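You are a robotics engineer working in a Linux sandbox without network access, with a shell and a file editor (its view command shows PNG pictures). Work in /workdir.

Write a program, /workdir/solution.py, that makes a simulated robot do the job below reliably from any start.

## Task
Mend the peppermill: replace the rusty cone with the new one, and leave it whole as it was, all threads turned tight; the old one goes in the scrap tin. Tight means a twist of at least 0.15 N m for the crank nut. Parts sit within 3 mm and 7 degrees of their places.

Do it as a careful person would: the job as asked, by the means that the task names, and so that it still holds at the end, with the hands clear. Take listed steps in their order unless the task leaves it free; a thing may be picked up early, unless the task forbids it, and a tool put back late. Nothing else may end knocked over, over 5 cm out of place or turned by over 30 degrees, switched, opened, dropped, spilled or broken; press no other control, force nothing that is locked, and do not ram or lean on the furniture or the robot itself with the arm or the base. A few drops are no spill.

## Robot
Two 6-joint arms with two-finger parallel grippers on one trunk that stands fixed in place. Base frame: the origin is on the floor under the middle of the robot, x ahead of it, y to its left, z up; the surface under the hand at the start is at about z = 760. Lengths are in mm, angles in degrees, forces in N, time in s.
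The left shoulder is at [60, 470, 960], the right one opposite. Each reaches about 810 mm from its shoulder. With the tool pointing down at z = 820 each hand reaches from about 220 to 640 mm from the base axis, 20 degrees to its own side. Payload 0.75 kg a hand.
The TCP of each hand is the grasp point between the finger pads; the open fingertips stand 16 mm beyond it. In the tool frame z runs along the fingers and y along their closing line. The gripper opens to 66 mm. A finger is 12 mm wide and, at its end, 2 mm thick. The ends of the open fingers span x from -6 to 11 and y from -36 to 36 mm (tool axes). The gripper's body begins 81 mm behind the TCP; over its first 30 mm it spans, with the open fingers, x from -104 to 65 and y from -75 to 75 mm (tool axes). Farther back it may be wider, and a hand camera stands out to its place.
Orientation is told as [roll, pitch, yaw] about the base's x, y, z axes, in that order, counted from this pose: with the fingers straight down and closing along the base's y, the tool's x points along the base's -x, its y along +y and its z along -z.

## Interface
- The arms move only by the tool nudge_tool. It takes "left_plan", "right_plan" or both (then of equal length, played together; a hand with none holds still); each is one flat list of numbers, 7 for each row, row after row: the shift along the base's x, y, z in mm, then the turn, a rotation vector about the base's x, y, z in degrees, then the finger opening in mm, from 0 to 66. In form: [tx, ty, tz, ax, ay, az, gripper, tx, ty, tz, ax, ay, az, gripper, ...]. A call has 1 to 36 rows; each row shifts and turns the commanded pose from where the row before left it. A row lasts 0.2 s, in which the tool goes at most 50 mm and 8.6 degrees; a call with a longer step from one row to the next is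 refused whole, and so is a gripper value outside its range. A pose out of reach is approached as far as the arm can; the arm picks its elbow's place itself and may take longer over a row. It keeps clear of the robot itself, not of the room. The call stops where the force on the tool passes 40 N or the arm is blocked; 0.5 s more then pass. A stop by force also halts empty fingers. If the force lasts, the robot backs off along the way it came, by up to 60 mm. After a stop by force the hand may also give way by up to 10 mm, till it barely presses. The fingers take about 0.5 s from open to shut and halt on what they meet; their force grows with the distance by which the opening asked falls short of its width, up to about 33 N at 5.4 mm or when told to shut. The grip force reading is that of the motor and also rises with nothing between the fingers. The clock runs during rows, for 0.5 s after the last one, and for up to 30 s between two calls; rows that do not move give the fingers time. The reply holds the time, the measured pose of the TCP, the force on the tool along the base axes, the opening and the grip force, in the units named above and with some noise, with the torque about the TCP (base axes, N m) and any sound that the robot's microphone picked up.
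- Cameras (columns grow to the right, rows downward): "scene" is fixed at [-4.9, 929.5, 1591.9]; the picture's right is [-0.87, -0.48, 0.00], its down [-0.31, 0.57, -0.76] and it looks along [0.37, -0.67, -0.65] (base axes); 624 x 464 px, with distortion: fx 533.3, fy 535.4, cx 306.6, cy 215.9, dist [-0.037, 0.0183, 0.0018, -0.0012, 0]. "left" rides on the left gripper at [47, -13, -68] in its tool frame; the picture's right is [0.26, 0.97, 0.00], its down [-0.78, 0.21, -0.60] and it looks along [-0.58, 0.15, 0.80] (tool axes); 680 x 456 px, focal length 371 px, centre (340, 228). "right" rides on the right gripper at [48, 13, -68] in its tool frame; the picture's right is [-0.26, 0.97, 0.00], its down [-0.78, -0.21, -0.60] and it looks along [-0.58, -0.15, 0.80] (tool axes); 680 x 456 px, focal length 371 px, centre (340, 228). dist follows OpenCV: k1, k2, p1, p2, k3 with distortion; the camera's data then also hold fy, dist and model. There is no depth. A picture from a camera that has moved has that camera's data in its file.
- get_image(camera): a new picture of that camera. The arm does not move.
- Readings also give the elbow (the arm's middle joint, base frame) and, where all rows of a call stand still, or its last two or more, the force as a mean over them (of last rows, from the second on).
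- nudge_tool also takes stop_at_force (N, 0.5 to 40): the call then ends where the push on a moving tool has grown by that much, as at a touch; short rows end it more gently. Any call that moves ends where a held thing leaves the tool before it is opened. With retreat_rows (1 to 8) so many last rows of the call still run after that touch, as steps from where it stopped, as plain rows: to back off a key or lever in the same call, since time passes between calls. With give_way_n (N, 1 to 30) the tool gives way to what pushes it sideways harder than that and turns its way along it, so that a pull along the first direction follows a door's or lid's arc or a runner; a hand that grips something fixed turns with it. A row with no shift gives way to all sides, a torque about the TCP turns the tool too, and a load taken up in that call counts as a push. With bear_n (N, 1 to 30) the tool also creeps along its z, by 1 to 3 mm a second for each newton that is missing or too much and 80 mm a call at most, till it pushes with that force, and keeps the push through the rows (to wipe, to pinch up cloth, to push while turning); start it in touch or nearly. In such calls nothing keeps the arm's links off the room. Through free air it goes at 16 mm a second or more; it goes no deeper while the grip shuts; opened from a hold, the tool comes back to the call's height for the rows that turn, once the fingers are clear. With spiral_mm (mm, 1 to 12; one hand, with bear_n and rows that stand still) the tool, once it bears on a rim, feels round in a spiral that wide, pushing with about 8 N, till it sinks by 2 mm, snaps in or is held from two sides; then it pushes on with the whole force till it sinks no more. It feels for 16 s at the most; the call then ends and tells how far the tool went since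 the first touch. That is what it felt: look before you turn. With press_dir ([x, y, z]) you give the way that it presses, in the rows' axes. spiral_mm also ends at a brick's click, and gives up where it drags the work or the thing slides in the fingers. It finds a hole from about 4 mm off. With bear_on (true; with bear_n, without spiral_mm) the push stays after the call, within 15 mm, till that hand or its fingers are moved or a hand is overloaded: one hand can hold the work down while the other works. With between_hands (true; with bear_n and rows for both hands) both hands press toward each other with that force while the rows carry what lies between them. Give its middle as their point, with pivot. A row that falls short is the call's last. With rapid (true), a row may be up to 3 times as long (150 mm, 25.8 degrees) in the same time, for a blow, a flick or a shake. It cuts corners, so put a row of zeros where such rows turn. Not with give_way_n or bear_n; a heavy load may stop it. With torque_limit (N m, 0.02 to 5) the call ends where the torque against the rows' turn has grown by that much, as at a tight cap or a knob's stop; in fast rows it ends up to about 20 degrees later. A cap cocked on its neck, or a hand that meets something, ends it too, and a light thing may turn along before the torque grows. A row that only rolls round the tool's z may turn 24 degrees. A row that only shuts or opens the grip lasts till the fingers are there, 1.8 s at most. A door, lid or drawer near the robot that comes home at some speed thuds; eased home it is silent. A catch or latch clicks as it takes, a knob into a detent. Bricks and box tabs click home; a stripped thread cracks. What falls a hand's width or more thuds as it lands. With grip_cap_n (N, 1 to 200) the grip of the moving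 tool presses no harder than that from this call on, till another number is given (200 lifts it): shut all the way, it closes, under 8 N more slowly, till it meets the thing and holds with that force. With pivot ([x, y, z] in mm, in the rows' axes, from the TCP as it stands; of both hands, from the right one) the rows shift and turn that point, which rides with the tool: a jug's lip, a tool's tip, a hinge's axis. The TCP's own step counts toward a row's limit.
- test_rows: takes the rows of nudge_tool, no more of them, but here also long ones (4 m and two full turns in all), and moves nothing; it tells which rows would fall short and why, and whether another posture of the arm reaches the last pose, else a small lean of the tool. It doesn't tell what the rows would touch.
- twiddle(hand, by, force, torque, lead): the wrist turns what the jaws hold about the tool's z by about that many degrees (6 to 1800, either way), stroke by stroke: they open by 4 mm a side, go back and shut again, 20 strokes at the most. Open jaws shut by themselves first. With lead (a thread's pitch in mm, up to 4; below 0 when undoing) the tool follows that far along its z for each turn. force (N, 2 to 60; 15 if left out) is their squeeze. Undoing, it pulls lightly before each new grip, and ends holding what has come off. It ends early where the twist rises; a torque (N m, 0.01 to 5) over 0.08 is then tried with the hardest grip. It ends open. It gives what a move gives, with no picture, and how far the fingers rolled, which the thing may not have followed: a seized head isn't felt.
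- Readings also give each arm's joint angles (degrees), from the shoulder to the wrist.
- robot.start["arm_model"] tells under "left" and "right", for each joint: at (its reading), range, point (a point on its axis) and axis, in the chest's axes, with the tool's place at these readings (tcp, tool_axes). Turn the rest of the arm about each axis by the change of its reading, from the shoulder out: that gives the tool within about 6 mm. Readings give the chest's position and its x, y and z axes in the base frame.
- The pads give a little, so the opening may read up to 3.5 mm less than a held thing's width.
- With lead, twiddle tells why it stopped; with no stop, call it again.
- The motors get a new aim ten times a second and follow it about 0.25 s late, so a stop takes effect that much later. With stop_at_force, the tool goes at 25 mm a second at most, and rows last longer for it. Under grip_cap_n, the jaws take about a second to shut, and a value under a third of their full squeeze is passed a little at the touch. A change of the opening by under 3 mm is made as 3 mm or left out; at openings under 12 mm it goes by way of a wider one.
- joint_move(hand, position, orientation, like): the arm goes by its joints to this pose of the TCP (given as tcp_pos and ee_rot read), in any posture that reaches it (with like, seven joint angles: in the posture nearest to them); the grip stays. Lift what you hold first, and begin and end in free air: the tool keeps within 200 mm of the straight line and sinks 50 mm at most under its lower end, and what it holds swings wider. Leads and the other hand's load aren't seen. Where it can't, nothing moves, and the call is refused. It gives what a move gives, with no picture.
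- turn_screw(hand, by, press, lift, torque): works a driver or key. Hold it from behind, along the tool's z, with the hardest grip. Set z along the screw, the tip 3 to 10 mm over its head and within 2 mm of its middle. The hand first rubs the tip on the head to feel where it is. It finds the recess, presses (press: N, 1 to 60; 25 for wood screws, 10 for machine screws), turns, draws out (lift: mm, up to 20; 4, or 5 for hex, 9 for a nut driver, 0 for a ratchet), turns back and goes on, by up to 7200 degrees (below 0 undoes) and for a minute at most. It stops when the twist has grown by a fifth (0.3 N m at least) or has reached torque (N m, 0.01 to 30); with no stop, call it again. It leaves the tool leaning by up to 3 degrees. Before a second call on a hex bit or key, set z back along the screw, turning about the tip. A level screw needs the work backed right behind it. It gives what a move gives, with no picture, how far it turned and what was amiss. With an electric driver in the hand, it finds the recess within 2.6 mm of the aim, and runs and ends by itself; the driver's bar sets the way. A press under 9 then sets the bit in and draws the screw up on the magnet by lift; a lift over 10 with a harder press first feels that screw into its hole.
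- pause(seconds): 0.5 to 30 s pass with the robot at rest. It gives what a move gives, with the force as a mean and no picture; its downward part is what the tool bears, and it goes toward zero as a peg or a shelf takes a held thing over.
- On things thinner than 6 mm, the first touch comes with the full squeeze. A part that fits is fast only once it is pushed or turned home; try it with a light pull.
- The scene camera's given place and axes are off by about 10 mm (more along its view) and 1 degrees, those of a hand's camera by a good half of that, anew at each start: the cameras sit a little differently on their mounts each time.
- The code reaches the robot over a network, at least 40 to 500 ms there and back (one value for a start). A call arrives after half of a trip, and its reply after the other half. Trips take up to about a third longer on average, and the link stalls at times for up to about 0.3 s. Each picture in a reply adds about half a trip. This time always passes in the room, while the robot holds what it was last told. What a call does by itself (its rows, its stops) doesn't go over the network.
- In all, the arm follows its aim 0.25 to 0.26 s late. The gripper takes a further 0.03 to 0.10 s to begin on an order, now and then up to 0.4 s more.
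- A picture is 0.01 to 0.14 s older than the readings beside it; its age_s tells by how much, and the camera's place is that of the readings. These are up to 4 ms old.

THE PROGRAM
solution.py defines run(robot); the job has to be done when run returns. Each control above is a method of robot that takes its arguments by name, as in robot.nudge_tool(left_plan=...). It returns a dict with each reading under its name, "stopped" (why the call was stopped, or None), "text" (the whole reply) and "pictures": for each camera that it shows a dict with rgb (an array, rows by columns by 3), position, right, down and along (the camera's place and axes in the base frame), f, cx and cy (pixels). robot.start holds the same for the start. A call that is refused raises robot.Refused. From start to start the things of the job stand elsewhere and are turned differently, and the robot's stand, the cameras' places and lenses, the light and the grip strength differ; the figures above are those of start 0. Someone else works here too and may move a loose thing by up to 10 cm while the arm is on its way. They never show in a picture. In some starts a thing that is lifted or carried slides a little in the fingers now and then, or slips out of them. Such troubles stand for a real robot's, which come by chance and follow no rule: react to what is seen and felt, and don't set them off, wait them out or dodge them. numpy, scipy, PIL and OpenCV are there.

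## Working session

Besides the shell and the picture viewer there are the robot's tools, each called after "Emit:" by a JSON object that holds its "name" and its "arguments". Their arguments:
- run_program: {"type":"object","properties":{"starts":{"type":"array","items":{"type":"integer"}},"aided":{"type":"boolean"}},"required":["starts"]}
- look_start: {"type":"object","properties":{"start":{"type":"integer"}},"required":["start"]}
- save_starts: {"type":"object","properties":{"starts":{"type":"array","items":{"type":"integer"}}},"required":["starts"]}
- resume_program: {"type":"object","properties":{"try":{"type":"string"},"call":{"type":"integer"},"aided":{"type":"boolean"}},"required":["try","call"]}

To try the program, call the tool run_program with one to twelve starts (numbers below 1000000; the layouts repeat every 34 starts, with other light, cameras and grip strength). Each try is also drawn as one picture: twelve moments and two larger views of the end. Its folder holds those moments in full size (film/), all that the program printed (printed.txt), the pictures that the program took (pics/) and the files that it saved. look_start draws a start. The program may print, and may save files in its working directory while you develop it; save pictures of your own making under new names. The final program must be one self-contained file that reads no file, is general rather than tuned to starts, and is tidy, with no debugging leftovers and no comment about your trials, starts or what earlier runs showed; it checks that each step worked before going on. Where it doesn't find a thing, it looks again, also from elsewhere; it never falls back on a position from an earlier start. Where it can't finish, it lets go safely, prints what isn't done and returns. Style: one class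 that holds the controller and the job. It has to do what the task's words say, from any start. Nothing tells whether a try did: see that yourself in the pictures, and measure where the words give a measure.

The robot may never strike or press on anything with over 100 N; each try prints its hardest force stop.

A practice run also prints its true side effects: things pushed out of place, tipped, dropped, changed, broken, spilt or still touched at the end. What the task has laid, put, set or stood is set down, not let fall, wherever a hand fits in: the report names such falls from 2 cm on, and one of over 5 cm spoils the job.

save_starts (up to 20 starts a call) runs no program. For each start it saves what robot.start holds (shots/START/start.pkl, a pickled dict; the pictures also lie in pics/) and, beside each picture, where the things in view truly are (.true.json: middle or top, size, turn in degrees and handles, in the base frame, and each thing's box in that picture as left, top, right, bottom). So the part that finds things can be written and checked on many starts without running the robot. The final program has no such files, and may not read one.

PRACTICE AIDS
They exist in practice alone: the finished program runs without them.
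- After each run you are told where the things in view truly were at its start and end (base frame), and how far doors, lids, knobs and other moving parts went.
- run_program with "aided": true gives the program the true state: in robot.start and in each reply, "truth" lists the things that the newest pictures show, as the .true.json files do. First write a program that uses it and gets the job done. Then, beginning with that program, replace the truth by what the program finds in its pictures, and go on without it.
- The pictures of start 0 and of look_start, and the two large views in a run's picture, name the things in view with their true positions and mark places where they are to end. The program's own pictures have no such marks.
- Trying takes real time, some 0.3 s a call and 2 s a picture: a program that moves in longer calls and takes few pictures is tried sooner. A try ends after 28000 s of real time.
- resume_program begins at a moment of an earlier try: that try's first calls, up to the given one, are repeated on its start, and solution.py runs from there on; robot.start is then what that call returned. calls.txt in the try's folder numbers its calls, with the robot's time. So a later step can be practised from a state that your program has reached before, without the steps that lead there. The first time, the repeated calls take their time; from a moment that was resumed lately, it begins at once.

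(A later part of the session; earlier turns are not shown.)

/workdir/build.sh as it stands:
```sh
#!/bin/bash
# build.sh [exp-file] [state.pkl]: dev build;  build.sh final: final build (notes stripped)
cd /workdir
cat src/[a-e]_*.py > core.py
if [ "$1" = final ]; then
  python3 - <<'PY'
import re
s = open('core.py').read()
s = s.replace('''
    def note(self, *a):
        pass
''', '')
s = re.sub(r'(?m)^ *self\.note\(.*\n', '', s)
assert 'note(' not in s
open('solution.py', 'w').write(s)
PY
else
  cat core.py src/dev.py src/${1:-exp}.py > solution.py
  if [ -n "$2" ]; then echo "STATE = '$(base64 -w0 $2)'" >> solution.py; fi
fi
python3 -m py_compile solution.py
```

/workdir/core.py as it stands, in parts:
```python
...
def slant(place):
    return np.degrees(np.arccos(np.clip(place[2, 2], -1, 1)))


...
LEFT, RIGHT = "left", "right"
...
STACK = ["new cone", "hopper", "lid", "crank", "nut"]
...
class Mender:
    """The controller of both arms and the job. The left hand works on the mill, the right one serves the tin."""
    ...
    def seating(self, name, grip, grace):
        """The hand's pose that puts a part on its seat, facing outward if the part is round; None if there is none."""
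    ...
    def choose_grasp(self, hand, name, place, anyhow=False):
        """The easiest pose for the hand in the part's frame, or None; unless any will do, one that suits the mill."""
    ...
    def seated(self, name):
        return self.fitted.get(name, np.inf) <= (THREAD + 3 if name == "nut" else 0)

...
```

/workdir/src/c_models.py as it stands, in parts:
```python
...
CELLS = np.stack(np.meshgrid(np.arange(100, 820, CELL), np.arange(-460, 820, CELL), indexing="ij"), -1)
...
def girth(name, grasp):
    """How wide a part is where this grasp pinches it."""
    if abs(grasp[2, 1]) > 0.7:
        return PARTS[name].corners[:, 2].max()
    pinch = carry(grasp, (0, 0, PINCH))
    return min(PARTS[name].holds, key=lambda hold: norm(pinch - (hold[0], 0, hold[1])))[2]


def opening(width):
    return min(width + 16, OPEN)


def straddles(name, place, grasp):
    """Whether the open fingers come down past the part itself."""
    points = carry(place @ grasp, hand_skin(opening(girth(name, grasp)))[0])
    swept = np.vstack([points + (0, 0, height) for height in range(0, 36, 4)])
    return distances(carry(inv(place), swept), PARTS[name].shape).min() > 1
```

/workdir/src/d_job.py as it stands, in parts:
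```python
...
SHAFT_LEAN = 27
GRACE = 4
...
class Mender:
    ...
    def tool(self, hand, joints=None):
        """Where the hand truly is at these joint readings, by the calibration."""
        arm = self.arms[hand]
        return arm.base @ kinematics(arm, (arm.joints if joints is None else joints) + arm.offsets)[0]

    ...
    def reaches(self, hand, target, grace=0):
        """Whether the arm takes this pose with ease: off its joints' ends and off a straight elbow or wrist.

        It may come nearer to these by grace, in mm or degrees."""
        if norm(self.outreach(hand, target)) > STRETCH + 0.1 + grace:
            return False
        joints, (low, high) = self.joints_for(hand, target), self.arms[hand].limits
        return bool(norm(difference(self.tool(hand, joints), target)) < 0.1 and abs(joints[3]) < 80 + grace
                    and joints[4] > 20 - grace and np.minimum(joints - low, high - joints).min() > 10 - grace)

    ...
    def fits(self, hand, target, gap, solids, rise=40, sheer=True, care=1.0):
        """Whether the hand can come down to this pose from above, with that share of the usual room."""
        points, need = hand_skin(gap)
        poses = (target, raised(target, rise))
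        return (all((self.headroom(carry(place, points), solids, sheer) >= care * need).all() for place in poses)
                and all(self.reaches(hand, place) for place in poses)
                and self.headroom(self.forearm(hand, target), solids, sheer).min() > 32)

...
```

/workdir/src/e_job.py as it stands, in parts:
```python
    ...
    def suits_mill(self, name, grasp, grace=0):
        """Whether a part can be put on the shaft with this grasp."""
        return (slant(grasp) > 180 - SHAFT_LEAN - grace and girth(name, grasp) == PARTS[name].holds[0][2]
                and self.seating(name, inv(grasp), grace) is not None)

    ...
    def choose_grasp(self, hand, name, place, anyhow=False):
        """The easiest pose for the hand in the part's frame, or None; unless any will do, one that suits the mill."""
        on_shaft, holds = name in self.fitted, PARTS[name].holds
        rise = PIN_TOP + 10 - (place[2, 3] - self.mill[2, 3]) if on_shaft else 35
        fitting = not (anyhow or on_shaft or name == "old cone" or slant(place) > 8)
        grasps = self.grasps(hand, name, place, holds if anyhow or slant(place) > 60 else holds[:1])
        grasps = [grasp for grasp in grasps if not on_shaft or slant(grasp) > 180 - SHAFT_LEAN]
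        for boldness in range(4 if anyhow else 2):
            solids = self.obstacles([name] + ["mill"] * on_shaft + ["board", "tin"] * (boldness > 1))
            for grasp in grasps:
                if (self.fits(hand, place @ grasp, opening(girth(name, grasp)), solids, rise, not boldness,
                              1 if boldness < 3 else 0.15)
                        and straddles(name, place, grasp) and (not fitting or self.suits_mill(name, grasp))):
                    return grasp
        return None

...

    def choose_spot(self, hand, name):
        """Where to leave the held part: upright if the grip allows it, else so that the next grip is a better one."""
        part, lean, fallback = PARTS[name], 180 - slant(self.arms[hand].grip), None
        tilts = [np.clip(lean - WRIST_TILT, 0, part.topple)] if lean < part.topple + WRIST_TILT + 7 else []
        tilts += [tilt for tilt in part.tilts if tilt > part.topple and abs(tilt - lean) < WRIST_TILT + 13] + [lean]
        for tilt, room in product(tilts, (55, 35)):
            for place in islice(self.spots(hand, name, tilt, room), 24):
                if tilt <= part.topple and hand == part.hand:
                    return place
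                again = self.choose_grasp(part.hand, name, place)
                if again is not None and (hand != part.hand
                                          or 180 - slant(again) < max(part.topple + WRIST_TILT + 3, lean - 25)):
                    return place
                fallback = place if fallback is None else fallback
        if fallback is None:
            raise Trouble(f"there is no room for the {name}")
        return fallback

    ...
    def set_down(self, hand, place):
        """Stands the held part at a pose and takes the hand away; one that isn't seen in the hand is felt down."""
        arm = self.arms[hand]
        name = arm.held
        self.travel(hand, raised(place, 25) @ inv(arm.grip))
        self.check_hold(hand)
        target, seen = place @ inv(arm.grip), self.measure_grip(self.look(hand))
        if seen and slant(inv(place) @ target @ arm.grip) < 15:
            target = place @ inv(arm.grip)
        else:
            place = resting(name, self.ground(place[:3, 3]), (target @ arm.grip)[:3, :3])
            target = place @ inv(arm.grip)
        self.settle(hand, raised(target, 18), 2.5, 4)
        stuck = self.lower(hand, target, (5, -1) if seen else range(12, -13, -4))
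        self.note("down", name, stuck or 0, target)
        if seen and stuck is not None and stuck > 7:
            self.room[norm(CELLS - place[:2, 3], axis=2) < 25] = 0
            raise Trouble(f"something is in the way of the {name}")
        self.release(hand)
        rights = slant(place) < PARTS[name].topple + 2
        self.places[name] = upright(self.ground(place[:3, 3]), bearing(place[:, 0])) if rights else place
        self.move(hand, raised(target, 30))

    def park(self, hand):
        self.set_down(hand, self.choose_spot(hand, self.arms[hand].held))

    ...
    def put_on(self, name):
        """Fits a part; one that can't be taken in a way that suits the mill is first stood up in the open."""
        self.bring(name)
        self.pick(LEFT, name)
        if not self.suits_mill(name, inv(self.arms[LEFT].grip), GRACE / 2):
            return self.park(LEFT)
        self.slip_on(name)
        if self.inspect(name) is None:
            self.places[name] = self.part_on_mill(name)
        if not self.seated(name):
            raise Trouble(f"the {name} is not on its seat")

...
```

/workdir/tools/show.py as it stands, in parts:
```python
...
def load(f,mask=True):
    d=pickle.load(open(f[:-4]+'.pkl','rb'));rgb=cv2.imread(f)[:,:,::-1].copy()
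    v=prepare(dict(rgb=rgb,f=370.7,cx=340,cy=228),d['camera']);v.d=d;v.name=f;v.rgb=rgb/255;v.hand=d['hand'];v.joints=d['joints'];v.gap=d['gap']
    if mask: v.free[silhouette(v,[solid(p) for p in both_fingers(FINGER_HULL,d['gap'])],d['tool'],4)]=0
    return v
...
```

View /workdir/v/verify.png

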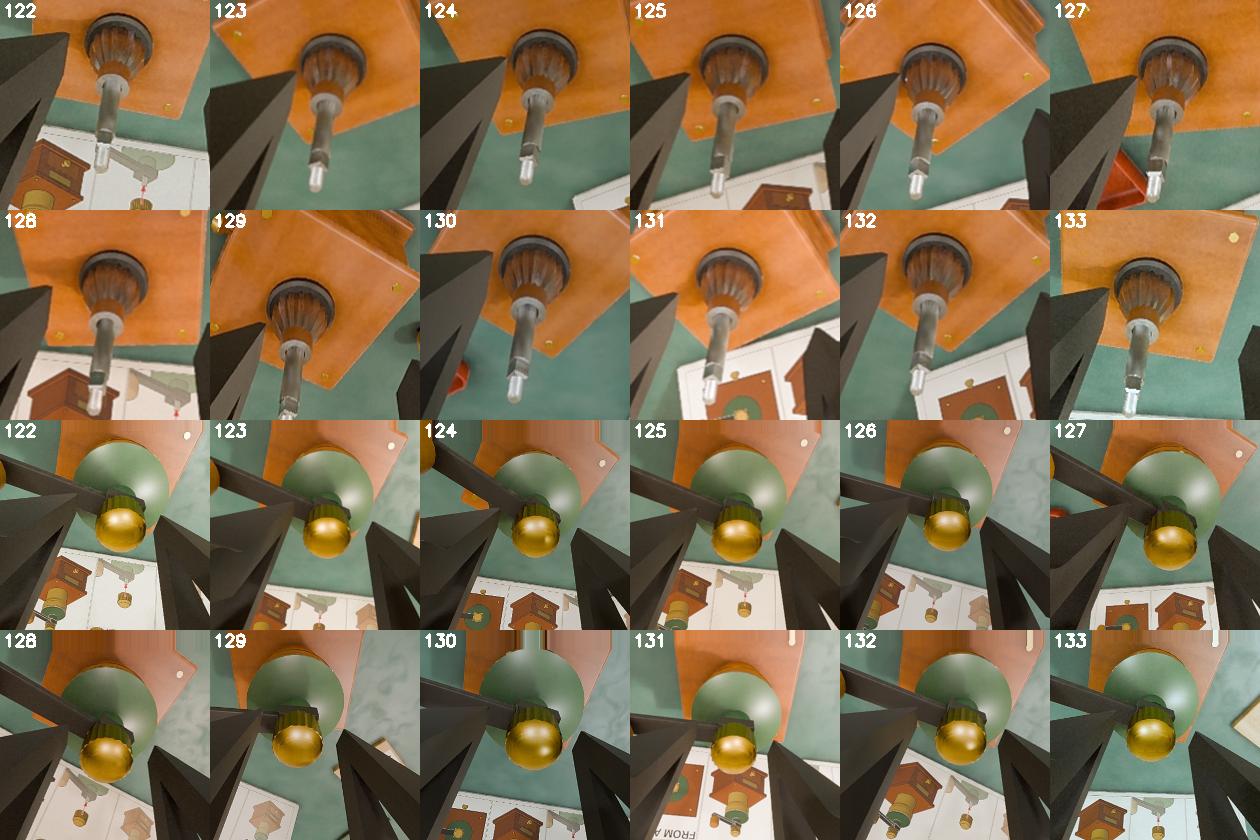

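View /workdir/runs/045_start124/film.png

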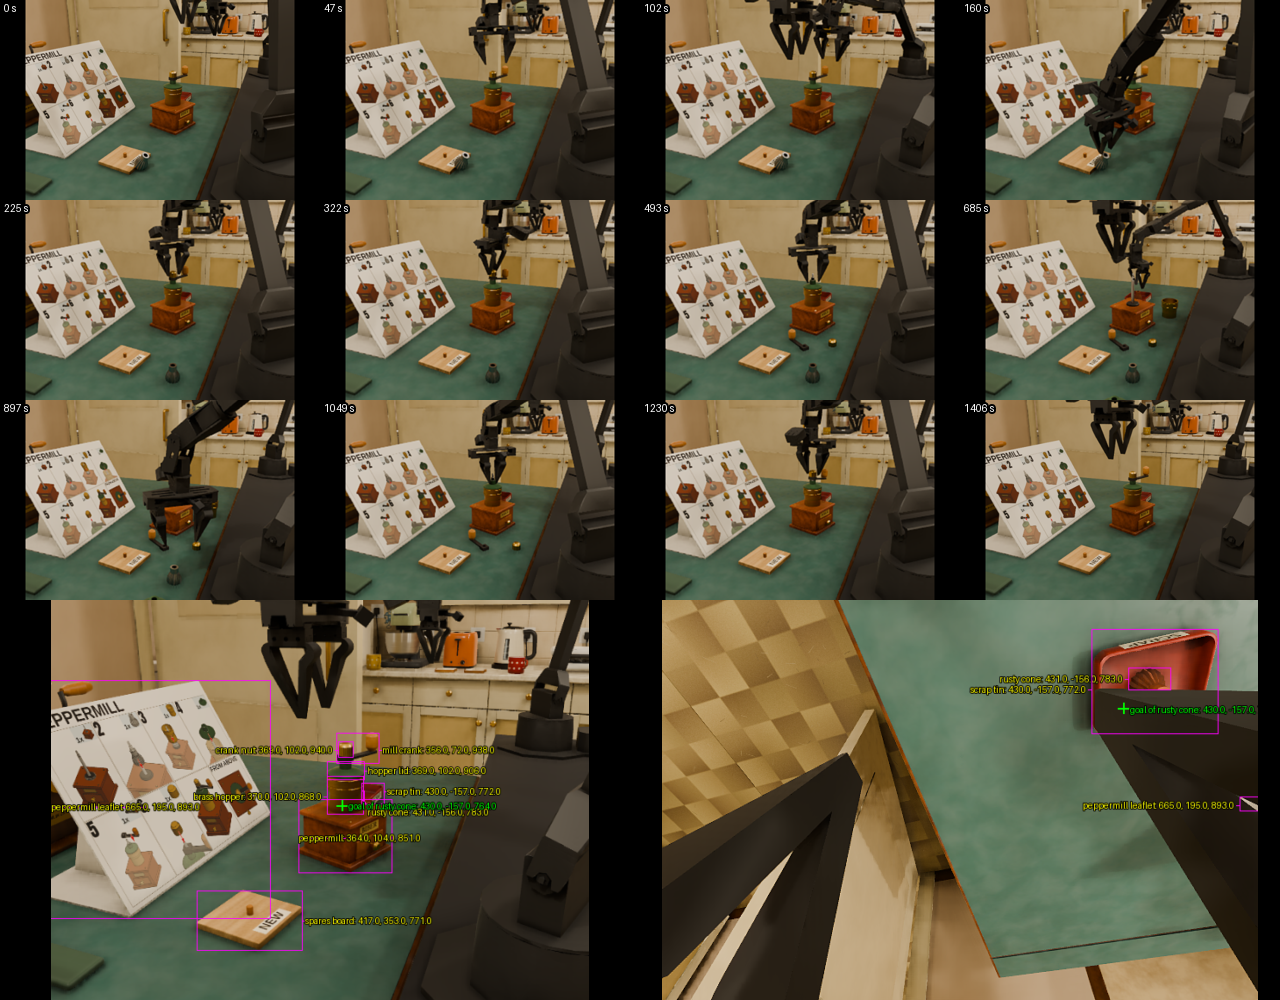

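Emit:
{"name": "run_program", "arguments": {"starts": [134,135,136,137,138,139,140,141,142,143], "aided": false}}

```text
start 134: the program ran to its end; ended at 1226 s after 700 calls; force stops 0; side effects: none; picture: runs/046_start134/film.png
truly, at the start (base frame, mm): peppermill middle [437.0, 92.0, 851.0], turned -85.0 degrees; new cone middle [489.0, 405.0, 789.0], turned 10.0 degrees; brass hopper middle [443.0, 93.0, 868.0], turned -85.0 degrees; hopper lid middle [443.0, 93.0, 906.0], turned -85.0 degrees; mill crank middle [446.0, 59.0, 938.0], turned -85.0 degrees; crank nut middle [443.0, 93.0, 940.0], turned -85.0 degrees; scrap top [496.0, -163.0, 764.0], turned -97.0 degrees; scrap tin middle [496.0, -163.0, 772.0], turned -97.0 degrees
truly, at the end (base frame, mm): peppermill middle [438.0, 94.0, 851.0], turned -85.0 degrees; brass hopper middle [445.0, 94.0, 868.0], turned -84.0 degrees; hopper lid middle [445.0, 95.0, 906.0], turned 3.0 degrees; mill crank middle [445.0, 61.0, 938.0], turned -89.0 degrees; crank nut middle [444.0, 95.0, 940.0], turned 66.0 degrees; spares board middle [462.0, 420.0, 771.0], turned -104.0 degrees; scrap tin middle [496.0, -163.0, 772.0], turned -97.0 degrees
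The peppermill is mended; its nut bore a twist of 0.31 N m.

start 135: the program ran to its end; ended at 1462 s after 687 calls; force stops 0; side effects: none; picture: runs/046_start135/film.png
truly, at the start (base frame, mm): peppermill middle [431.0, 163.0, 851.0], turned -102.0 degrees; new cone middle [352.0, 401.0, 789.0], turned -108.0 degrees; brass hopper middle [436.0, 161.0, 868.0], turned -102.0 degrees; hopper lid middle [436.0, 161.0, 906.0], turned -102.0 degrees; mill crank middle [429.0, 129.0, 938.0], turned -102.0 degrees; crank nut middle [436.0, 161.0, 940.0], turned -102.0 degrees; scrap top [377.0, -157.0, 764.0], turned -94.0 degrees; scrap tin middle [377.0, -157.0, 772.0], turned -94.0 degrees; spares board middle [395.0, 357.0, 771.0], turned -96.0 degrees
truly, at the end (base frame, mm): peppermill middle [432.0, 166.0, 851.0], turned -105.0 degrees; brass hopper middle [437.0, 164.0, 868.0], turned -105.0 degrees; hopper lid middle [438.0, 165.0, 906.0], turned -105.0 degrees; mill crank middle [427.0, 133.0, 938.0], turned -109.0 degrees; crank nut middle [438.0, 165.0, 940.0], turned 127.0 degrees; rusty cone middle [380.0, -157.0, 783.0], turned -156.0 degrees; scrap top [378.0, -157.0, 764.0], turned -94.0 degrees; spares board middle [395.0, 357.0, 771.0], turned -96.0 degrees; scrap tin middle [378.0, -157.0, 772.0], turned -94.0 degrees
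truly, parts that move: nutcracker lever turns from 0 (shut) to 100 (open) degrees: 100 at the start, 100 to 100 on the way, 100 at the end
The peppermill is mended; its nut bore a twist of 0.31 N m.

start 136: the program ran to its end; ended at 1348 s after 769 calls; force stops 0; side effects: none; picture: runs/046_start136/film.png
truly, at the start (base frame, mm): peppermill middle [426.0, 93.0, 851.0], turned -118.0 degrees; new cone middle [420.0, 365.0, 789.0], turned -161.0 degrees; brass hopper middle [431.0, 90.0, 868.0], turned -118.0 degrees; hopper lid middle [431.0, 90.0, 906.0], turned -118.0 degrees; mill crank middle [415.0, 60.0, 938.0], turned -118.0 degrees; crank nut middle [431.0, 90.0, 940.0], turned -118.0 degrees; scrap top [457.0, -158.0, 764.0], turned -125.0 degrees; spares board middle [400.0, 325.0, 771.0], turned -98.0 degrees; scrap tin middle [457.0, -158.0, 772.0], turned -125.0 degrees
truly, at the end (base frame, mm): peppermill middle [426.0, 96.0, 851.0], turned -122.0 degrees; brass hopper middle [431.0, 93.0, 868.0], turned -109.0 degrees; hopper lid middle [431.0, 93.0, 906.0], turned -123.0 degrees; mill crank middle [412.0, 65.0, 938.0], turned -125.0 degrees; crank nut middle [431.0, 93.0, 940.0], turned 85.0 degrees; rusty cone middle [462.0, -154.0, 783.0], turned -164.0 degrees; spares board middle [400.0, 325.0, 771.0], turned -98.0 degrees; scrap tin middle [457.0, -158.0, 772.0], turned -125.0 degrees
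The peppermill is mended; its nut bore a twist of 0.35 N m.

start 137: the program ran to its end; ended at 1543 s after 784 calls; force stops 0; side effects: none; picture: runs/046_start137/film.png
truly, at the start (base frame, mm): peppermill middle [404.0, 128.0, 851.0], turned -84.0 degrees; new cone middle [467.0, 307.0, 789.0], turned 153.0 degrees; brass hopper middle [410.0, 128.0, 868.0], turned -84.0 degrees; hopper lid middle [410.0, 128.0, 906.0], turned -84.0 degrees; mill crank middle [413.0, 95.0, 938.0], turned -84.0 degrees; crank nut middle [410.0, 128.0, 940.0], turned -84.0 degrees; scrap top [465.0, -164.0, 764.0], turned -102.0 degrees; scrap tin middle [465.0, -164.0, 772.0], turned -102.0 degrees; spares board middle [445.0, 308.0, 771.0], turned -115.0 degrees
truly, at the end (base frame, mm): peppermill middle [405.0, 130.0, 851.0], turned -83.0 degrees; brass hopper middle [411.0, 131.0, 868.0], turned -53.0 degrees; hopper lid middle [411.0, 131.0, 906.0], turned -88.0 degrees; mill crank middle [413.0, 98.0, 938.0], turned -87.0 degrees; crank nut middle [411.0, 131.0, 940.0], turned 166.0 degrees; rusty cone middle [467.0, -162.0, 783.0], turned -127.0 degrees; scrap top [465.0, -164.0, 764.0], turned -102.0 degrees; spares board middle [443.0, 309.0, 771.0], turned -115.0 degrees; scrap tin middle [465.0, -164.0, 772.0], turned -102.0 degrees
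Setback: stopped in row 5 (left hand): the held thing left the tool; the commanded pose is now the measured one.
The peppermill is mended; its nut bore a twist of 0.35 N m.

start 138: the program ran to its end; ended at 3266 s after 2013 calls; force stops 0; side effects: none; picture: runs/046_start138/film.png
truly, at the start (base frame, mm): peppermill middle [469.0, 76.0, 851.0], turned -99.0 degrees; new cone middle [538.0, 358.0, 789.0], turned -33.0 degrees; brass hopper middle [475.0, 75.0, 868.0], turned -99.0 degrees; hopper lid middle [475.0, 75.0, 906.0], turned -99.0 degrees; mill crank middle [469.0, 42.0, 938.0], turned -99.0 degrees; crank nut middle [475.0, 75.0, 940.0], turned -99.0 degrees; scrap top [507.0, -222.0, 764.0], turned -91.0 degrees; spares board middle [518.0, 311.0, 771.0], turned -72.0 degrees; scrap tin middle [507.0, -222.0, 772.0], turned -91.0 degrees
truly, at the end (base frame, mm): peppermill middle [462.0, 93.0, 851.0], turned -100.0 degrees; brass hopper middle [468.0, 92.0, 868.0], turned -101.0 degrees; hopper lid middle [468.0, 92.0, 906.0], turned -100.0 degrees; mill crank middle [459.0, 60.0, 938.0], turned -105.0 degrees; crank nut middle [468.0, 92.0, 940.0], turned 161.0 degrees; rusty cone middle [512.0, -219.0, 783.0], turned -172.0 degrees; scrap top [507.0, -222.0, 764.0], turned -91.0 degrees; spares board middle [519.0, 311.0, 771.0], turned -72.0 degrees; scrap tin middle [507.0, -222.0, 772.0], turned -91.0 degrees
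truly, parts that move: nutcracker lever turns from 0 (shut) to 100 (open) degrees: 100 at the start, 100 to 100 on the way, 100 at the end
Setback: the old cone has slipped out of the fingers.
Setback: the old cone is not where it was.
The peppermill is mended; its nut bore a twist of 0.32 N m.

start 139: the program ran to its end; ended at 1255 s after 719 calls; force stops 0; side effects: none; picture: runs/046_start139/film.png
truly, at the start (base frame, mm): peppermill middle [359.0, 61.0, 851.0], turned -65.0 degrees; new cone middle [350.0, 351.0, 789.0], turned -43.0 degrees; brass hopper middle [365.0, 64.0, 868.0], turned -65.0 degrees; hopper lid middle [365.0, 64.0, 906.0], turned -65.0 degrees; mill crank middle [379.0, 33.0, 938.0], turned -65.0 degrees; crank nut middle [365.0, 64.0, 940.0], turned -65.0 degrees; scrap top [416.0, -183.0, 764.0], turned -79.0 degrees; spares board middle [400.0, 316.0, 771.0], turned -84.0 degrees; scrap tin middle [416.0, -183.0, 772.0], turned -79.0 degrees; peppermill leaflet middle [656.0, 98.0, 893.0], turned -94.0 degrees
truly, at the end (base frame, mm): peppermill middle [357.0, 66.0, 851.0], turned -67.0 degrees; brass hopper middle [362.0, 68.0, 868.0], turned -123.0 degrees; hopper lid middle [362.0, 68.0, 906.0], turned 53.0 degrees; mill crank middle [373.0, 36.0, 938.0], turned -72.0 degrees; crank nut middle [362.0, 68.0, 940.0], turned 142.0 degrees; rusty cone middle [416.0, -182.0, 783.0], turned -116.0 degrees; scrap top [416.0, -183.0, 764.0], turned -79.0 degrees; spares board middle [400.0, 316.0, 771.0], turned -84.0 degrees; scrap tin middle [416.0, -183.0, 772.0], turned -79.0 degrees
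truly, parts that move: nutcracker lever turns from 0 (shut) to 100 (open) degrees: 100 at the start, 100 to 100 on the way, 100 at the end
The peppermill is mended; its nut bore a twist of 0.34 N m.

start 140: the program ran to its end; ended at 1411 s after 737 calls; force stops 0; side effects: none; picture: runs/046_start140/film.png
truly, at the start (base frame, mm): peppermill middle [454.0, 97.0, 851.0], turned -77.0 degrees; new cone middle [419.0, 223.0, 774.0], turned 125.0 degrees; brass hopper middle [460.0, 98.0, 868.0], turned -77.0 degrees; hopper lid middle [460.0, 98.0, 906.0], turned -77.0 degrees; mill crank middle [467.0, 66.0, 938.0], turned -77.0 degrees; crank nut middle [460.0, 98.0, 940.0], turned -77.0 degrees; scrap top [533.0, -218.0, 764.0], turned -87.0 degrees; spares board middle [501.0, 281.0, 771.0], turned -76.0 degrees; scrap tin middle [533.0, -218.0, 772.0], turned -87.0 degrees
truly, at the end (base frame, mm): peppermill middle [451.0, 103.0, 851.0], turned -78.0 degrees; brass hopper middle [457.0, 104.0, 868.0], turned -48.0 degrees; hopper lid middle [457.0, 104.0, 906.0], turned -78.0 degrees; mill crank middle [462.0, 72.0, 938.0], turned -82.0 degrees; crank nut middle [457.0, 105.0, 940.0], turned 77.0 degrees; rusty cone middle [538.0, -215.0, 783.0], turned -82.0 degrees; scrap top [533.0, -218.0, 764.0], turned -87.0 degrees; spares board middle [501.0, 281.0, 771.0], turned -76.0 degrees; scrap tin middle [533.0, -218.0, 772.0], turned -87.0 degrees
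truly, parts that move: nutcracker lever turns from 0 (shut) to 100 (open) degrees: 100 at the start, 100 to 100 on the way, 100 at the end
The peppermill is mended; its nut bore a twist of 0.30 N m.

start 141: the program ran to its end; ended at 1284 s after 745 calls; force stops 0; side effects: none; picture: runs/046_start141/film.png
truly, at the start (base frame, mm): peppermill middle [389.0, 73.0, 851.0], turned -91.0 degrees; new cone middle [366.0, 365.0, 774.0], turned -82.0 degrees; brass hopper middle [395.0, 73.0, 868.0], turned -91.0 degrees; hopper lid middle [395.0, 73.0, 906.0], turned -91.0 degrees; mill crank middle [395.0, 39.0, 938.0], turned -91.0 degrees; crank nut middle [395.0, 73.0, 940.0], turned -91.0 degrees; scrap top [465.0, -162.0, 764.0], turned -102.0 degrees; scrap tin middle [465.0, -162.0, 772.0], turned -102.0 degrees; spares board middle [458.0, 362.0, 771.0], turned -80.0 degrees
truly, at the end (base frame, mm): peppermill middle [389.0, 80.0, 851.0], turned -93.0 degrees; brass hopper middle [396.0, 80.0, 868.0], turned -94.0 degrees; hopper lid middle [396.0, 80.0, 906.0], turned -99.0 degrees; mill crank middle [391.0, 47.0, 938.0], turned -97.0 degrees; crank nut middle [395.0, 80.0, 940.0], turned -159.0 degrees; rusty cone middle [470.0, -161.0, 783.0], turned -128.0 degrees; scrap top [465.0, -162.0, 764.0], turned -102.0 degrees; spares board middle [458.0, 362.0, 771.0], turned -80.0 degrees; scrap tin middle [465.0, -162.0, 772.0], turned -102.0 degrees
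truly, parts that move: nutcracker lever turns from 0 (shut) to 100 (open) degrees: 100 at the start, 100 to 100 on the way, 100 at the end
The peppermill is mended; its nut bore a twist of 0.32 N m.

start 142: the program ran to its end; ended at 1393 s after 707 calls; force stops 0; side effects: none; picture: runs/046_start142/film.png
truly, at the start (base frame, mm): peppermill middle [331.0, 85.0, 851.0], turned -96.0 degrees; new cone middle [305.0, 269.0, 774.0], turned 41.0 degrees; brass hopper middle [337.0, 84.0, 868.0], turned -96.0 degrees; hopper lid middle [337.0, 84.0, 906.0], turned -96.0 degrees; mill crank middle [334.0, 51.0, 938.0], turned -96.0 degrees; crank nut middle [337.0, 84.0, 940.0], turned -96.0 degrees; scrap top [395.0, -211.0, 764.0], turned -101.0 degrees; spares board middle [398.0, 279.0, 771.0], turned -93.0 degrees; scrap tin middle [395.0, -211.0, 772.0], turned -101.0 degrees; peppermill leaflet middle [664.0, 57.0, 893.0], turned -93.0 degrees
truly, at the end (base frame, mm): peppermill middle [330.0, 88.0, 851.0], turned -101.0 degrees; brass hopper middle [336.0, 86.0, 868.0], turned 64.0 degrees; hopper lid middle [336.0, 87.0, 906.0], turned -102.0 degrees; mill crank middle [327.0, 55.0, 938.0], turned -105.0 degrees; crank nut middle [336.0, 87.0, 940.0], turned 120.0 degrees; rusty cone middle [395.0, -210.0, 783.0], turned -138.0 degrees; scrap top [395.0, -211.0, 764.0], turned -101.0 degrees; scrap tin middle [395.0, -211.0, 772.0], turned -101.0 degrees; spares board middle [398.0, 279.0, 771.0], turned -93.0 degrees
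truly, parts that move: nutcracker lever turns from 0 (shut) to 100 (open) degrees: 100 at the start, 100 to 100 on the way, 100 at the end
The peppermill is mended; its nut bore a twist of 0.35 N m.

start 143: the program ran to its end; ended at 1316 s after 678 calls; force stops 0; side effects: none; picture: runs/046_start143/film.png
truly, at the start (base frame, mm): peppermill middle [393.0, 120.0, 851.0], turned -63.0 degrees; new cone middle [361.0, 359.0, 789.0], turned 61.0 degrees; brass hopper middle [398.0, 122.0, 868.0], turned -63.0 degrees; hopper lid middle [398.0, 122.0, 906.0], turned -63.0 degrees; mill crank middle [413.0, 92.0, 938.0], turned -63.0 degrees; crank nut middle [398.0, 122.0, 940.0], turned -63.0 degrees; scrap top [427.0, -130.0, 764.0], turned -70.0 degrees; spares board middle [390.0, 378.0, 771.0], turned -68.0 degrees; scrap tin middle [427.0, -130.0, 772.0], turned -70.0 degrees; peppermill leaflet middle [669.0, 170.0, 893.0], turned -89.0 degrees
truly, at the end (base frame, mm): peppermill middle [392.0, 123.0, 851.0], turned -63.0 degrees; brass hopper middle [397.0, 125.0, 868.0], turned -108.0 degrees; hopper lid middle [397.0, 126.0, 906.0], turned -78.0 degrees; mill crank middle [410.0, 95.0, 938.0], turned -68.0 degrees; crank nut middle [397.0, 126.0, 940.0], turned 152.0 degrees; rusty cone middle [429.0, -127.0, 783.0], turned -100.0 degrees; scrap top [427.0, -130.0, 764.0], turned -70.0 degrees; spares board middle [390.0, 378.0, 771.0], turned -68.0 degrees; scrap tin middle [427.0, -130.0, 772.0], turned -70.0 degrees
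The peppermill is mended; its nut bore a twist of 0.34 N m.
```

View /workdir/runs/046_start138/film.png

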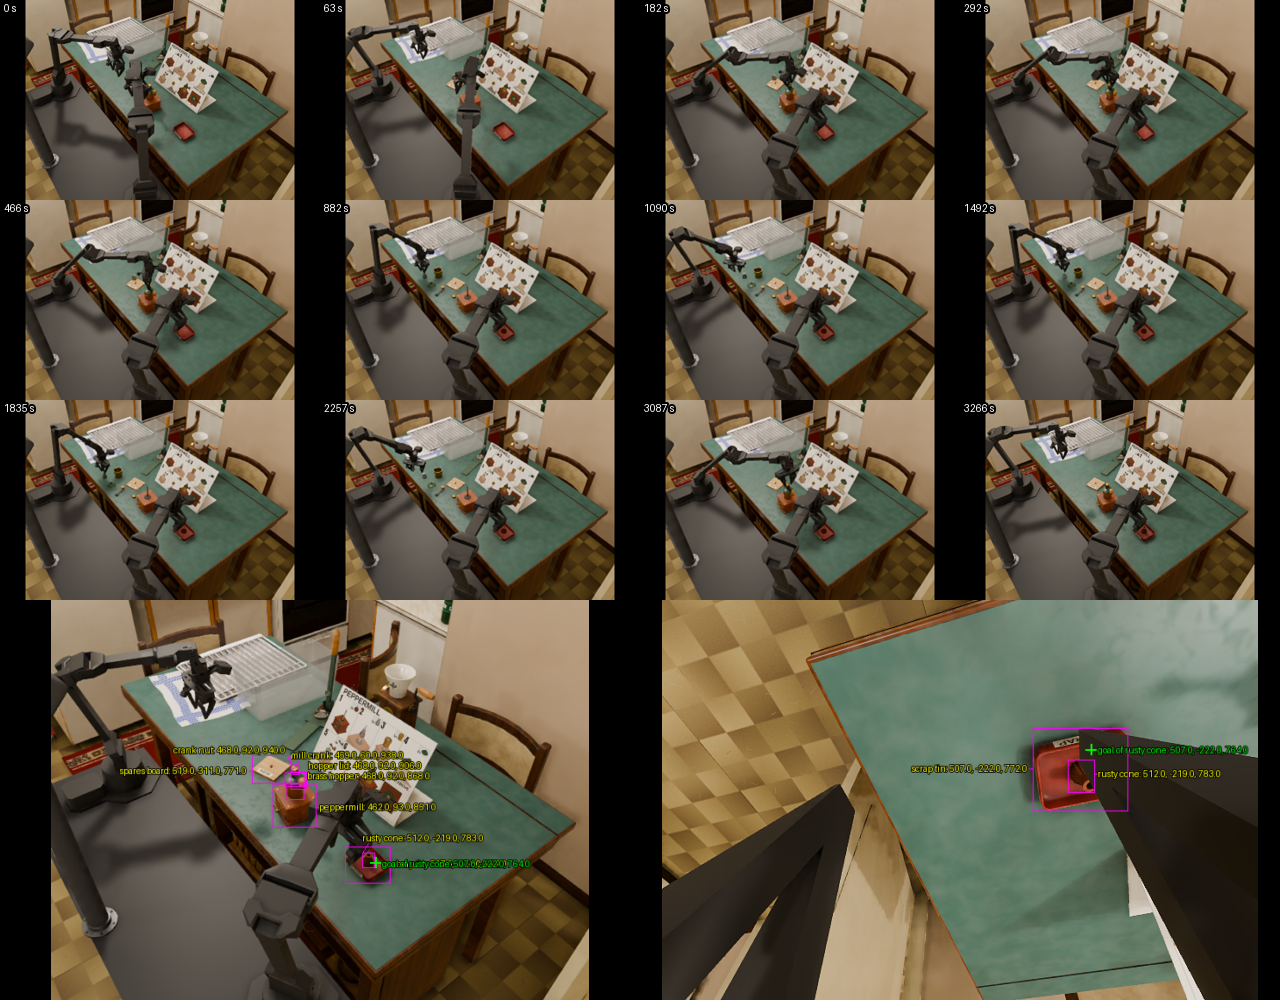

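```bash
cd /workdir && python3 - <<'EOF'
import glob, json, numpy as np
fs = sorted(glob.glob('runs/046_start138/pics/*.json'), key=lambda f: int(f.split('/')[-1].split('_')[0]))
out = []
for f in fs:
    j = json.load(open(f)); n, c = f.split('/')[-1][:-5].split('_')[:2]
    out.append('%s%s(%d,%d,%d)' % (c[0], n, *np.round(j['position'], -1)))
print(len(out)); print(' '.join(out[55:135]))
EOF
```

```text
371
l361(420,110,980) l369(420,110,950) l377(380,140,1090) l379(320,90,1060) l382(420,110,980) l389(410,120,950) l391(410,120,1050) l393(350,20,890) r404(410,-210,1000) r406(440,-300,1000) r409(270,-50,950) r411(320,-160,940) r415(320,-60,900) l420(380,150,1090) r424(400,-210,1000) r426(430,-300,1000) r429(280,-50,950) r432(330,-170,940) r434(220,-10,1060) r436(260,-140,1060) r438(380,-170,1060) r440(330,-110,950) r442(360,-230,940) r445(360,-120,900) r457(360,-130,880) r459(460,-230,900) r468(440,-200,950) r470(430,-330,940) r473(400,-210,1000) r476(430,-300,1000) l480(470,400,950) l482(420,300,940) l485(490,380,910) l492(490,390,890) l494(330,490,890) l504(300,530,950) l506(270,420,940) l509(330,490,900) l517(320,490,880) l519(320,490,890) l530(300,530,950) l532(270,420,940) l535(330,490,900) l544(330,490,880) l546(330,490,890) l556(300,530,950) l559(280,420,940) l562(330,490,900) l570(330,490,880) l572(330,490,890) l582(300,530,950) l584(270,420,940) l587(330,490,900) l595(330,490,880) l597(320,490,890) l606(300,530,950) l608(270,420,940) l611(330,490,900) l619(330,490,880) l621(320,490,890) l632(290,530,950) l634(280,420,940) l637(330,490,900) l645(330,490,880) l647(330,490,890) l657(300,530,950) l659(270,420,940) l663(330,490,900) l671(330,490,880) l673(320,490,890) l683(300,530,950) l685(270,420,940) l688(330,490,900) l695(330,490,880) l697(320,490,890) l708(300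,530,950) l710(270,420,940) l713(330,490,900) l721(330,490,880) l723(330,490,890)
```

```bash
cd /workdir && python3 - <<'EOF'
import glob, json, numpy as np
fs = sorted(glob.glob('runs/046_start138/pics/*left.json'), key=lambda f: int(f.split('/')[-1].split('_')[0]))
prev=None; k=0
for f in fs:
    n=int(f.split('/')[-1].split('_')[0]); j=json.load(open(f))
    if 480<=n<=550 or 1690<=n<=1800: print(n, np.round(j['position']).astype(int).tolist(), np.round(j['along'],2).tolist(), end=' | ')
EOF
echo; grep -E "new cone|saved" runs/043_start104/log.txt | cut -c1-130 | tail -22
```

```text
480 [473, 400, 953] [0.55, -0.27, -0.79] | 482 [419, 305, 941] [0.66, 0.38, -0.65] | 485 [489, 385, 912] [0.59, -0.3, -0.75] | 492 [486, 386, 892] [0.58, -0.31, -0.76] | 494 [328, 492, 893] [0.59, 0.27, -0.76] | 504 [296, 527, 953] [0.61, -0.04, -0.79] | 506 [274, 416, 940] [0.47, 0.59, -0.65] | 509 [330, 492, 903] [0.6, 0.27, -0.76] | 517 [324, 491, 882] [0.58, 0.27, -0.77] | 519 [324, 492, 891] [0.57, 0.26, -0.78] | 530 [296, 527, 954] [0.61, -0.04, -0.79] | 532 [274, 415, 939] [0.47, 0.6, -0.65] | 535 [333, 493, 902] [0.6, 0.27, -0.76] | 544 [328, 492, 883] [0.58, 0.26, -0.77] | 546 [326, 492, 891] [0.57, 0.26, -0.78] | 1691 [275, 415, 940] [0.47, 0.6, -0.65] | 1694 [330, 493, 901] [0.6, 0.27, -0.76] | 1702 [324, 493, 883] [0.59, 0.26, -0.77] | 1704 [325, 491, 892] [0.58, 0.26, -0.78] | 1714 [296, 528, 954] [0.61, -0.04, -0.79] | 1716 [274, 416, 940] [0.47, 0.6, -0.65] | 1719 [333, 494, 902] [0.6, 0.27, -0.76] | 1726 [326, 492, 882] [0.58, 0.27, -0.77] | 1728 [416, 114, 1062] [0.55, -0.32, -0.77] | 1742 [421, 227, 1063] [0.33, -0.67, -0.67] | 1745 [398, 489, 953] [0.6, -0.14, -0.79] | 1747 [365, 388, 941] [0.56, 0.52, -0.65] | 1750 [412, 451, 914] [0.68, 0.18, -0.71] | 1759 [408, 450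, 893] [0.66, 0.18, -0.73] | 1761 [412, 115, 1082] [0.61, -0.36, -0.7] | 1770 [422, 229, 1061] [0.33, -0.66, -0.67] | 1773 [301, 443, 954] [0.55, -0.25, -0.79] | 1775 [242, 342, 939] [0.65, 0.4, -0.65] | 1778 [321, 398, 893] [0.65, 0.04, -0.76] | 1786 [318, 397, 875] [0.64, 0.05, -0.77] | 1788 [417, 111, 1055] [0.56, -0.31, -0.77] | 1799 [431, 194, 1061] [0.32, -0.67, -0.67] | 
== saved 281 {'old cone': 0.0, 'hopper': 0.0, 'lid': 0.0, 'crank': 0.0} 21:01:43
== saved 305 {'old cone': 0.0, 'hopper': 0.0, 'lid': 0.0} 21:02:17
== saved 327 {'old cone': 0.0, 'hopper': 0.0} 21:02:49
== saved 353 {'old cone': 0.0} 21:03:23
== saved 378 {} 21:04:03
== saved 419 {} 21:05:17
#425 examine new cone 0.36 [538.3 363.9 768.3] yaw 3 tilt 1
#428 hover new cone 0.39 [536.8 363.6 769.9] yaw 2 tilt 1
#437 closed new cone 0.00 err [ 0.2  0.3 -0.7  0.   0.3 -0.1] F [-1.9, 0.7, -0.5] gap 17.1
#439 grip new cone 0.38 [ 0.   0.1  0.1  0.7 -0.3 -2.4]
#441 grip new cone 0.37 [ 0.3 -0.1 -0.2 -0.  -0.2  0.4]
#447 aimed new cone 0.00 err [-0.5 -0.3  0.3 -0.4  0.5 -0.1] F [-1.5, 2.1, -3.2] gap 17.1
#456 lowered new cone 1.31 err [ 1.7 -1.7  1.3 -0.8 -0.7  0.2] F [-3.7, 3.6, 7.8] gap 17.1
#461 shaft new cone 0.36 [ 0.1  0.2  6.1 -1.  -0.8 -0.5]
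#461 shaft new cone 0.37 [-0.2  0.   2.8 -1.1 -1.9 -0.6]
== saved 461 {'new cone': 0.0} 21:06:22
== saved 497 {'new cone': 0.0, 'hopper': 0.0} 21:07:29
== saved 529 {'new cone': 0.0, 'hopper': 0.0, 'lid': 0.0} 21:08:17
== saved 561 {'new cone': 0.0, 'hopper': 0.0, 'lid': 0.0, 'crank': 0.0} 21:09:06
== saved 613 {'new cone': 0.0, 'hopper': 0.0, 'lid': 0.0, 'crank': 0.0, 'nut': np.float64(5.660641024382926)} 21:10:40
== saved 874 {'new cone': 0.0, 'hopper': 0.0, 'lid': 0.0, 'crank': 0.0, 'nut': 0} 21:17:36
== saved 877 end 21:17:40
```

```bash
cd /workdir && cat > tools/t16.py <<'EOF'
import sys, pickle, glob, time; sys.path.insert(0,'/workdir')
from core import *
def st(p):
    m = Mender.__new__(Mender); m.__dict__.update(pickle.load(open(p,'rb'))[0]); return m
for r in sys.argv[1:]:
    out, done, t0 = [], set(), time.time()
    for f in sorted(glob.glob(f'runs/{r}/state_*.pkl'), key=lambda s:int(s.split('_')[-1][:-4])):
        m = st(f)
        if not m.scrapped or m.arms[LEFT].held: continue
        name = next((n for n in STACK if not m.seated(n)), None)
        if name is None or name in done or name not in m.places: continue
        done.add(name); g = m.choose_grasp(LEFT, name, m.places[name])
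        if g is None: out.append(name + ' NONE'); continue
        spare = max([k for k in range(0, 21, 2) if m.seating(name, inv(g), -k) is not None], default=-1)
        out.append('%s lean %d spare %d;' % (name[:4], round(180 - slant(g)), spare))
    print(r[-3:], 'dist %d' % norm(m.mill[:2,3] - (60, 470)), *out, '%.0fs' % (time.time() - t0), flush=True)
EOF
python3 tools/t16.py 043_start10{0,2,4,5,6,7,9} 044_start11{0,7} 044_start120
```

```text
100 dist 530 new  lean 0 spare 10; hopp lean 0 spare 0; lid lean 0 spare 10; cran lean 0 spare 16; nut lean 0 spare 16; 0s
102 dist 528 new  lean 0 spare 12; hopp lean 0 spare 6; lid lean 0 spare 16; cran lean 0 spare 20; nut lean 0 spare 20; 0s
104 dist 567 new  lean 8 spare 6; hopp lean 12 spare 10; lid lean 8 spare 6; cran lean 8 spare 0; nut lean 8 spare 10; 4s
105 dist 501 new  lean 0 spare 20; hopp lean 0 spare 20; lid lean 0 spare 20; cran lean 0 spare 20; nut lean 0 spare 20; 1s
106 dist 537 new  lean 0 spare 2; hopp lean 4 spare 6; lid lean 0 spare 2; cran lean 0 spare 8; nut lean 0 spare 8; 0s
107 dist 516 new  lean 0 spare 20; hopp lean 0 spare 20; lid lean 0 spare 20; cran lean 0 spare 20; nut lean 0 spare 20; 1s
109 dist 481 new  lean 0 spare 20; hopp lean 0 spare 20; lid lean 0 spare 20; cran lean 0 spare 0; nut lean 4 spare 20; 1s
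110 dist 542 new  lean 0 spare 6; hopp lean 4 spare 10; lid lean 0 spare 8; cran lean 0 spare 14; nut lean 0 spare 12; 1s
117 dist 525 new  lean 0 spare 16; hopp lean 0 spare 8; lid lean 0 spare 18; cran lean 0 spare 20; nut lean 0 spare 20; 1s
120 dist 534 new  lean 0 spare 0; hopp lean 4 spare 4; lid lean 0 spare 2; cran lean 0 spare 6; nut lean 0 spare 6; 0s
```

```bash
cd /workdir && rm -rf src_bak_046 && cp -r src src_bak_046 && python3 - <<'EOF'
def sub(f, a, b):
    s = open(f).read(); assert s.count(a) == 1, (f, a, s.count(a)); open(f, 'w').write(s.replace(a, b))
D, E = 'src/d_job.py', 'src/e_job.py'
sub(E, '''        return (slant(grasp) > 180 - SHAFT_LEAN - grace and girth''', '''        return (slant(grasp) > 180 - SHAFT_LEAN - max(grace, 0) and girth''')
sub(E, '''        """The easiest pose for the hand in the part's frame, or None; unless any will do, one that suits the mill."""
''', '''        """The easiest pose for the hand in the part's frame, or None. Unless any will do, it is one that suits the
        mill, if possible with reach to spare, for the part never lies in the fingers quite as planned."""
''')
sub(E, '''            for grasp in grasps:
                if (self.fits(hand, place @ grasp, opening(girth(name, grasp)), solids, rise, not boldness,
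                              1 if boldness < 3 else 0.15)
                        and straddles(name, place, grasp) and (not fitting or self.suits_mill(name, grasp))):
                    return grasp
''', '''            for spare, grasp in product((2 * GRACE, GRACE, 0) if fitting else (0,), grasps):
                if (self.fits(hand, place @ grasp, opening(girth(name, grasp)), solids, rise, not boldness,
                              1 if boldness < 3 else 0.15)
                        and straddles(name, place, grasp) and (not fitting or self.suits_mill(name, grasp, -spare))):
                    return grasp
''')
sub(E, '''            self.room[norm(CELLS - place[:2, 3], axis=2) < 25] = 0
            raise''', '''            self.shun(place)
            raise''')
sub(E, '''    def choose_spot(self, hand, name):
''', '''    def shun(self, place):
        """Strikes a spot off the chart, so that nothing is left there again."""
        self.room[norm(CELLS - place[:2, 3], axis=2) < 25] = 0

    def choose_spot(self, hand, name):
''')
sub(E, '''        """Fits a part; one that can't be taken in a way that suits the mill is first stood up in the open."""
''', '''        """Fits a part; one that can't be taken in a way that suits the mill is first stood up somewhere else."""
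''')
sub(E, '''        if not self.suits_mill(name, inv(self.arms[LEFT].grip), GRACE / 2):
            return self.park(LEFT)
''', '''        grip = self.arms[LEFT].grip
        if not self.suits_mill(name, inv(grip), GRACE / 2):
            self.shun(self.tool(LEFT) @ grip)
            return self.park(LEFT)
''')
sub(D, '''        It may come nearer to these by grace, in mm or degrees."""''', '''        It may come nearer to these by grace, in mm or degrees; below zero, it has to stay farther off."""''')
EOF
./build.sh exp && python3 tools/t16.py 043_start10{0,1,2,3,4,5,6,7,8,9} 044_start11{0,1,2,3,4,5,6,7,8,9} 044_start12{0,1}
```

```text
100 dist 530 new  lean 0 spare 10; hopp lean 4 spare 14; lid lean 0 spare 10; cran lean 0 spare 16; nut lean 0 spare 16; 1s
101 dist 482 new  lean 0 spare 20; hopp lean 0 spare 20; lid lean 0 spare 20; cran lean 0 spare 20; nut lean 0 spare 20; 0s
102 dist 528 new  lean 0 spare 12; hopp lean 4 spare 20; lid lean 0 spare 16; cran lean 0 spare 20; nut lean 0 spare 20; 1s
103 dist 490 new  lean 0 spare 20; hopp lean 0 spare 20; lid lean 0 spare 20; cran lean 0 spare 20; nut lean 0 spare 20; 0s
104 dist 567 new  lean 12 spare 20; hopp lean 12 spare 10; lid lean 12 spare 14; cran lean 12 spare 8; nut lean 8 spare 10; 5s
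105 dist 501 new  lean 0 spare 20; hopp lean 0 spare 20; lid lean 0 spare 20; cran lean 0 spare 20; nut lean 0 spare 20; 1s
106 dist 537 new  lean 4 spare 14; hopp lean 8 spare 20; lid lean 4 spare 16; cran lean 0 spare 8; nut lean 0 spare 8; 1s
107 dist 516 new  lean 0 spare 20; hopp lean 0 spare 20; lid lean 0 spare 20; cran lean 0 spare 20; nut lean 0 spare 20; 1s
108 dist 476 new  lean 0 spare 20; hopp lean 0 spare 20; lid lean 0 spare 20; cran lean 0 spare 20; nut lean 0 spare 20; 1s
109 dist 481 new  lean 0 spare 20; hopp lean 0 spare 20; lid lean 0 spare 20; cran lean 0 spare 20; nut lean 4 spare 20; 1s
110 dist 542 new  lean 4 spare 18; hopp lean 4 spare 10; lid lean 0 spare 8; cran lean 0 spare 14; nut lean 0 spare 12; 1s
111 dist 506 new  lean 0 spare 20; hopp lean 0 spare 20; lid lean 0 spare 20; cran lean 0 spare 20; nut lean 0 spare 20; 1s
112 dist 486 new  lean 0 spare 20; hopp lean 4 spare 20; lid lean 0 spare 20; cran lean 0 spare 20; nut lean 0 spare 20; 1s
113 dist 506 new  lean 0 spare 20; hopp lean 0 spare 20; lid lean 0 spare 20; cran lean 0 spare 20; nut lean 0 spare 20; 0s
114 dist 450 new  lean 0 spare 20; hopp lean 0 spare 20; lid lean 0 spare 20; cran lean 0 spare 20; nut lean 0 spare 20; 0s
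115 dist 467 new  lean 0 spare 20; hopp lean 0 spare 20; lid lean 0 spare 20; cran lean 0 spare 20; nut lean 0 spare 20; 1s
116 dist 485 new  lean 0 spare 20; hopp lean 0 spare 20; lid lean 0 spare 20; cran lean 0 spare 20; nut lean 0 spare 20; 1s
117 dist 525 new  lean 0 spare 16; hopp lean 0 spare 8; lid lean 0 spare 18; cran lean 0 spare 20; nut lean 0 spare 20; 0s
118 dist 481 new  lean 0 spare 20; hopp lean 0 spare 20; lid lean 0 spare 20; cran lean 0 spare 20; nut lean 0 spare 20; 0s
119 dist 504 new  lean 0 spare 20; hopp lean 0 spare 20; lid lean 0 spare 20; cran lean 0 spare 20; nut lean 0 spare 20; 1s
120 dist 534 new  lean 4 spare 14; hopp lean 8 spare 18; lid lean 4 spare 14; cran lean 4 spare 20; nut lean 4 spare 20; 2s
121 dist 503 new  lean 0 spare 20; hopp lean 0 spare 20; lid lean 0 spare 20; cran lean 0 spare 20; nut lean 0 spare 20; 1s
```

```bash
cd /workdir; tail -3 solution.py | cut -c1-100
```

```text
    finally: pickle.dump(m.robot.calls, open('calls.pkl', 'wb'))
def exp(m, L):
    m.mend(); m.truth(*m.robot.T); m.save('end')
```

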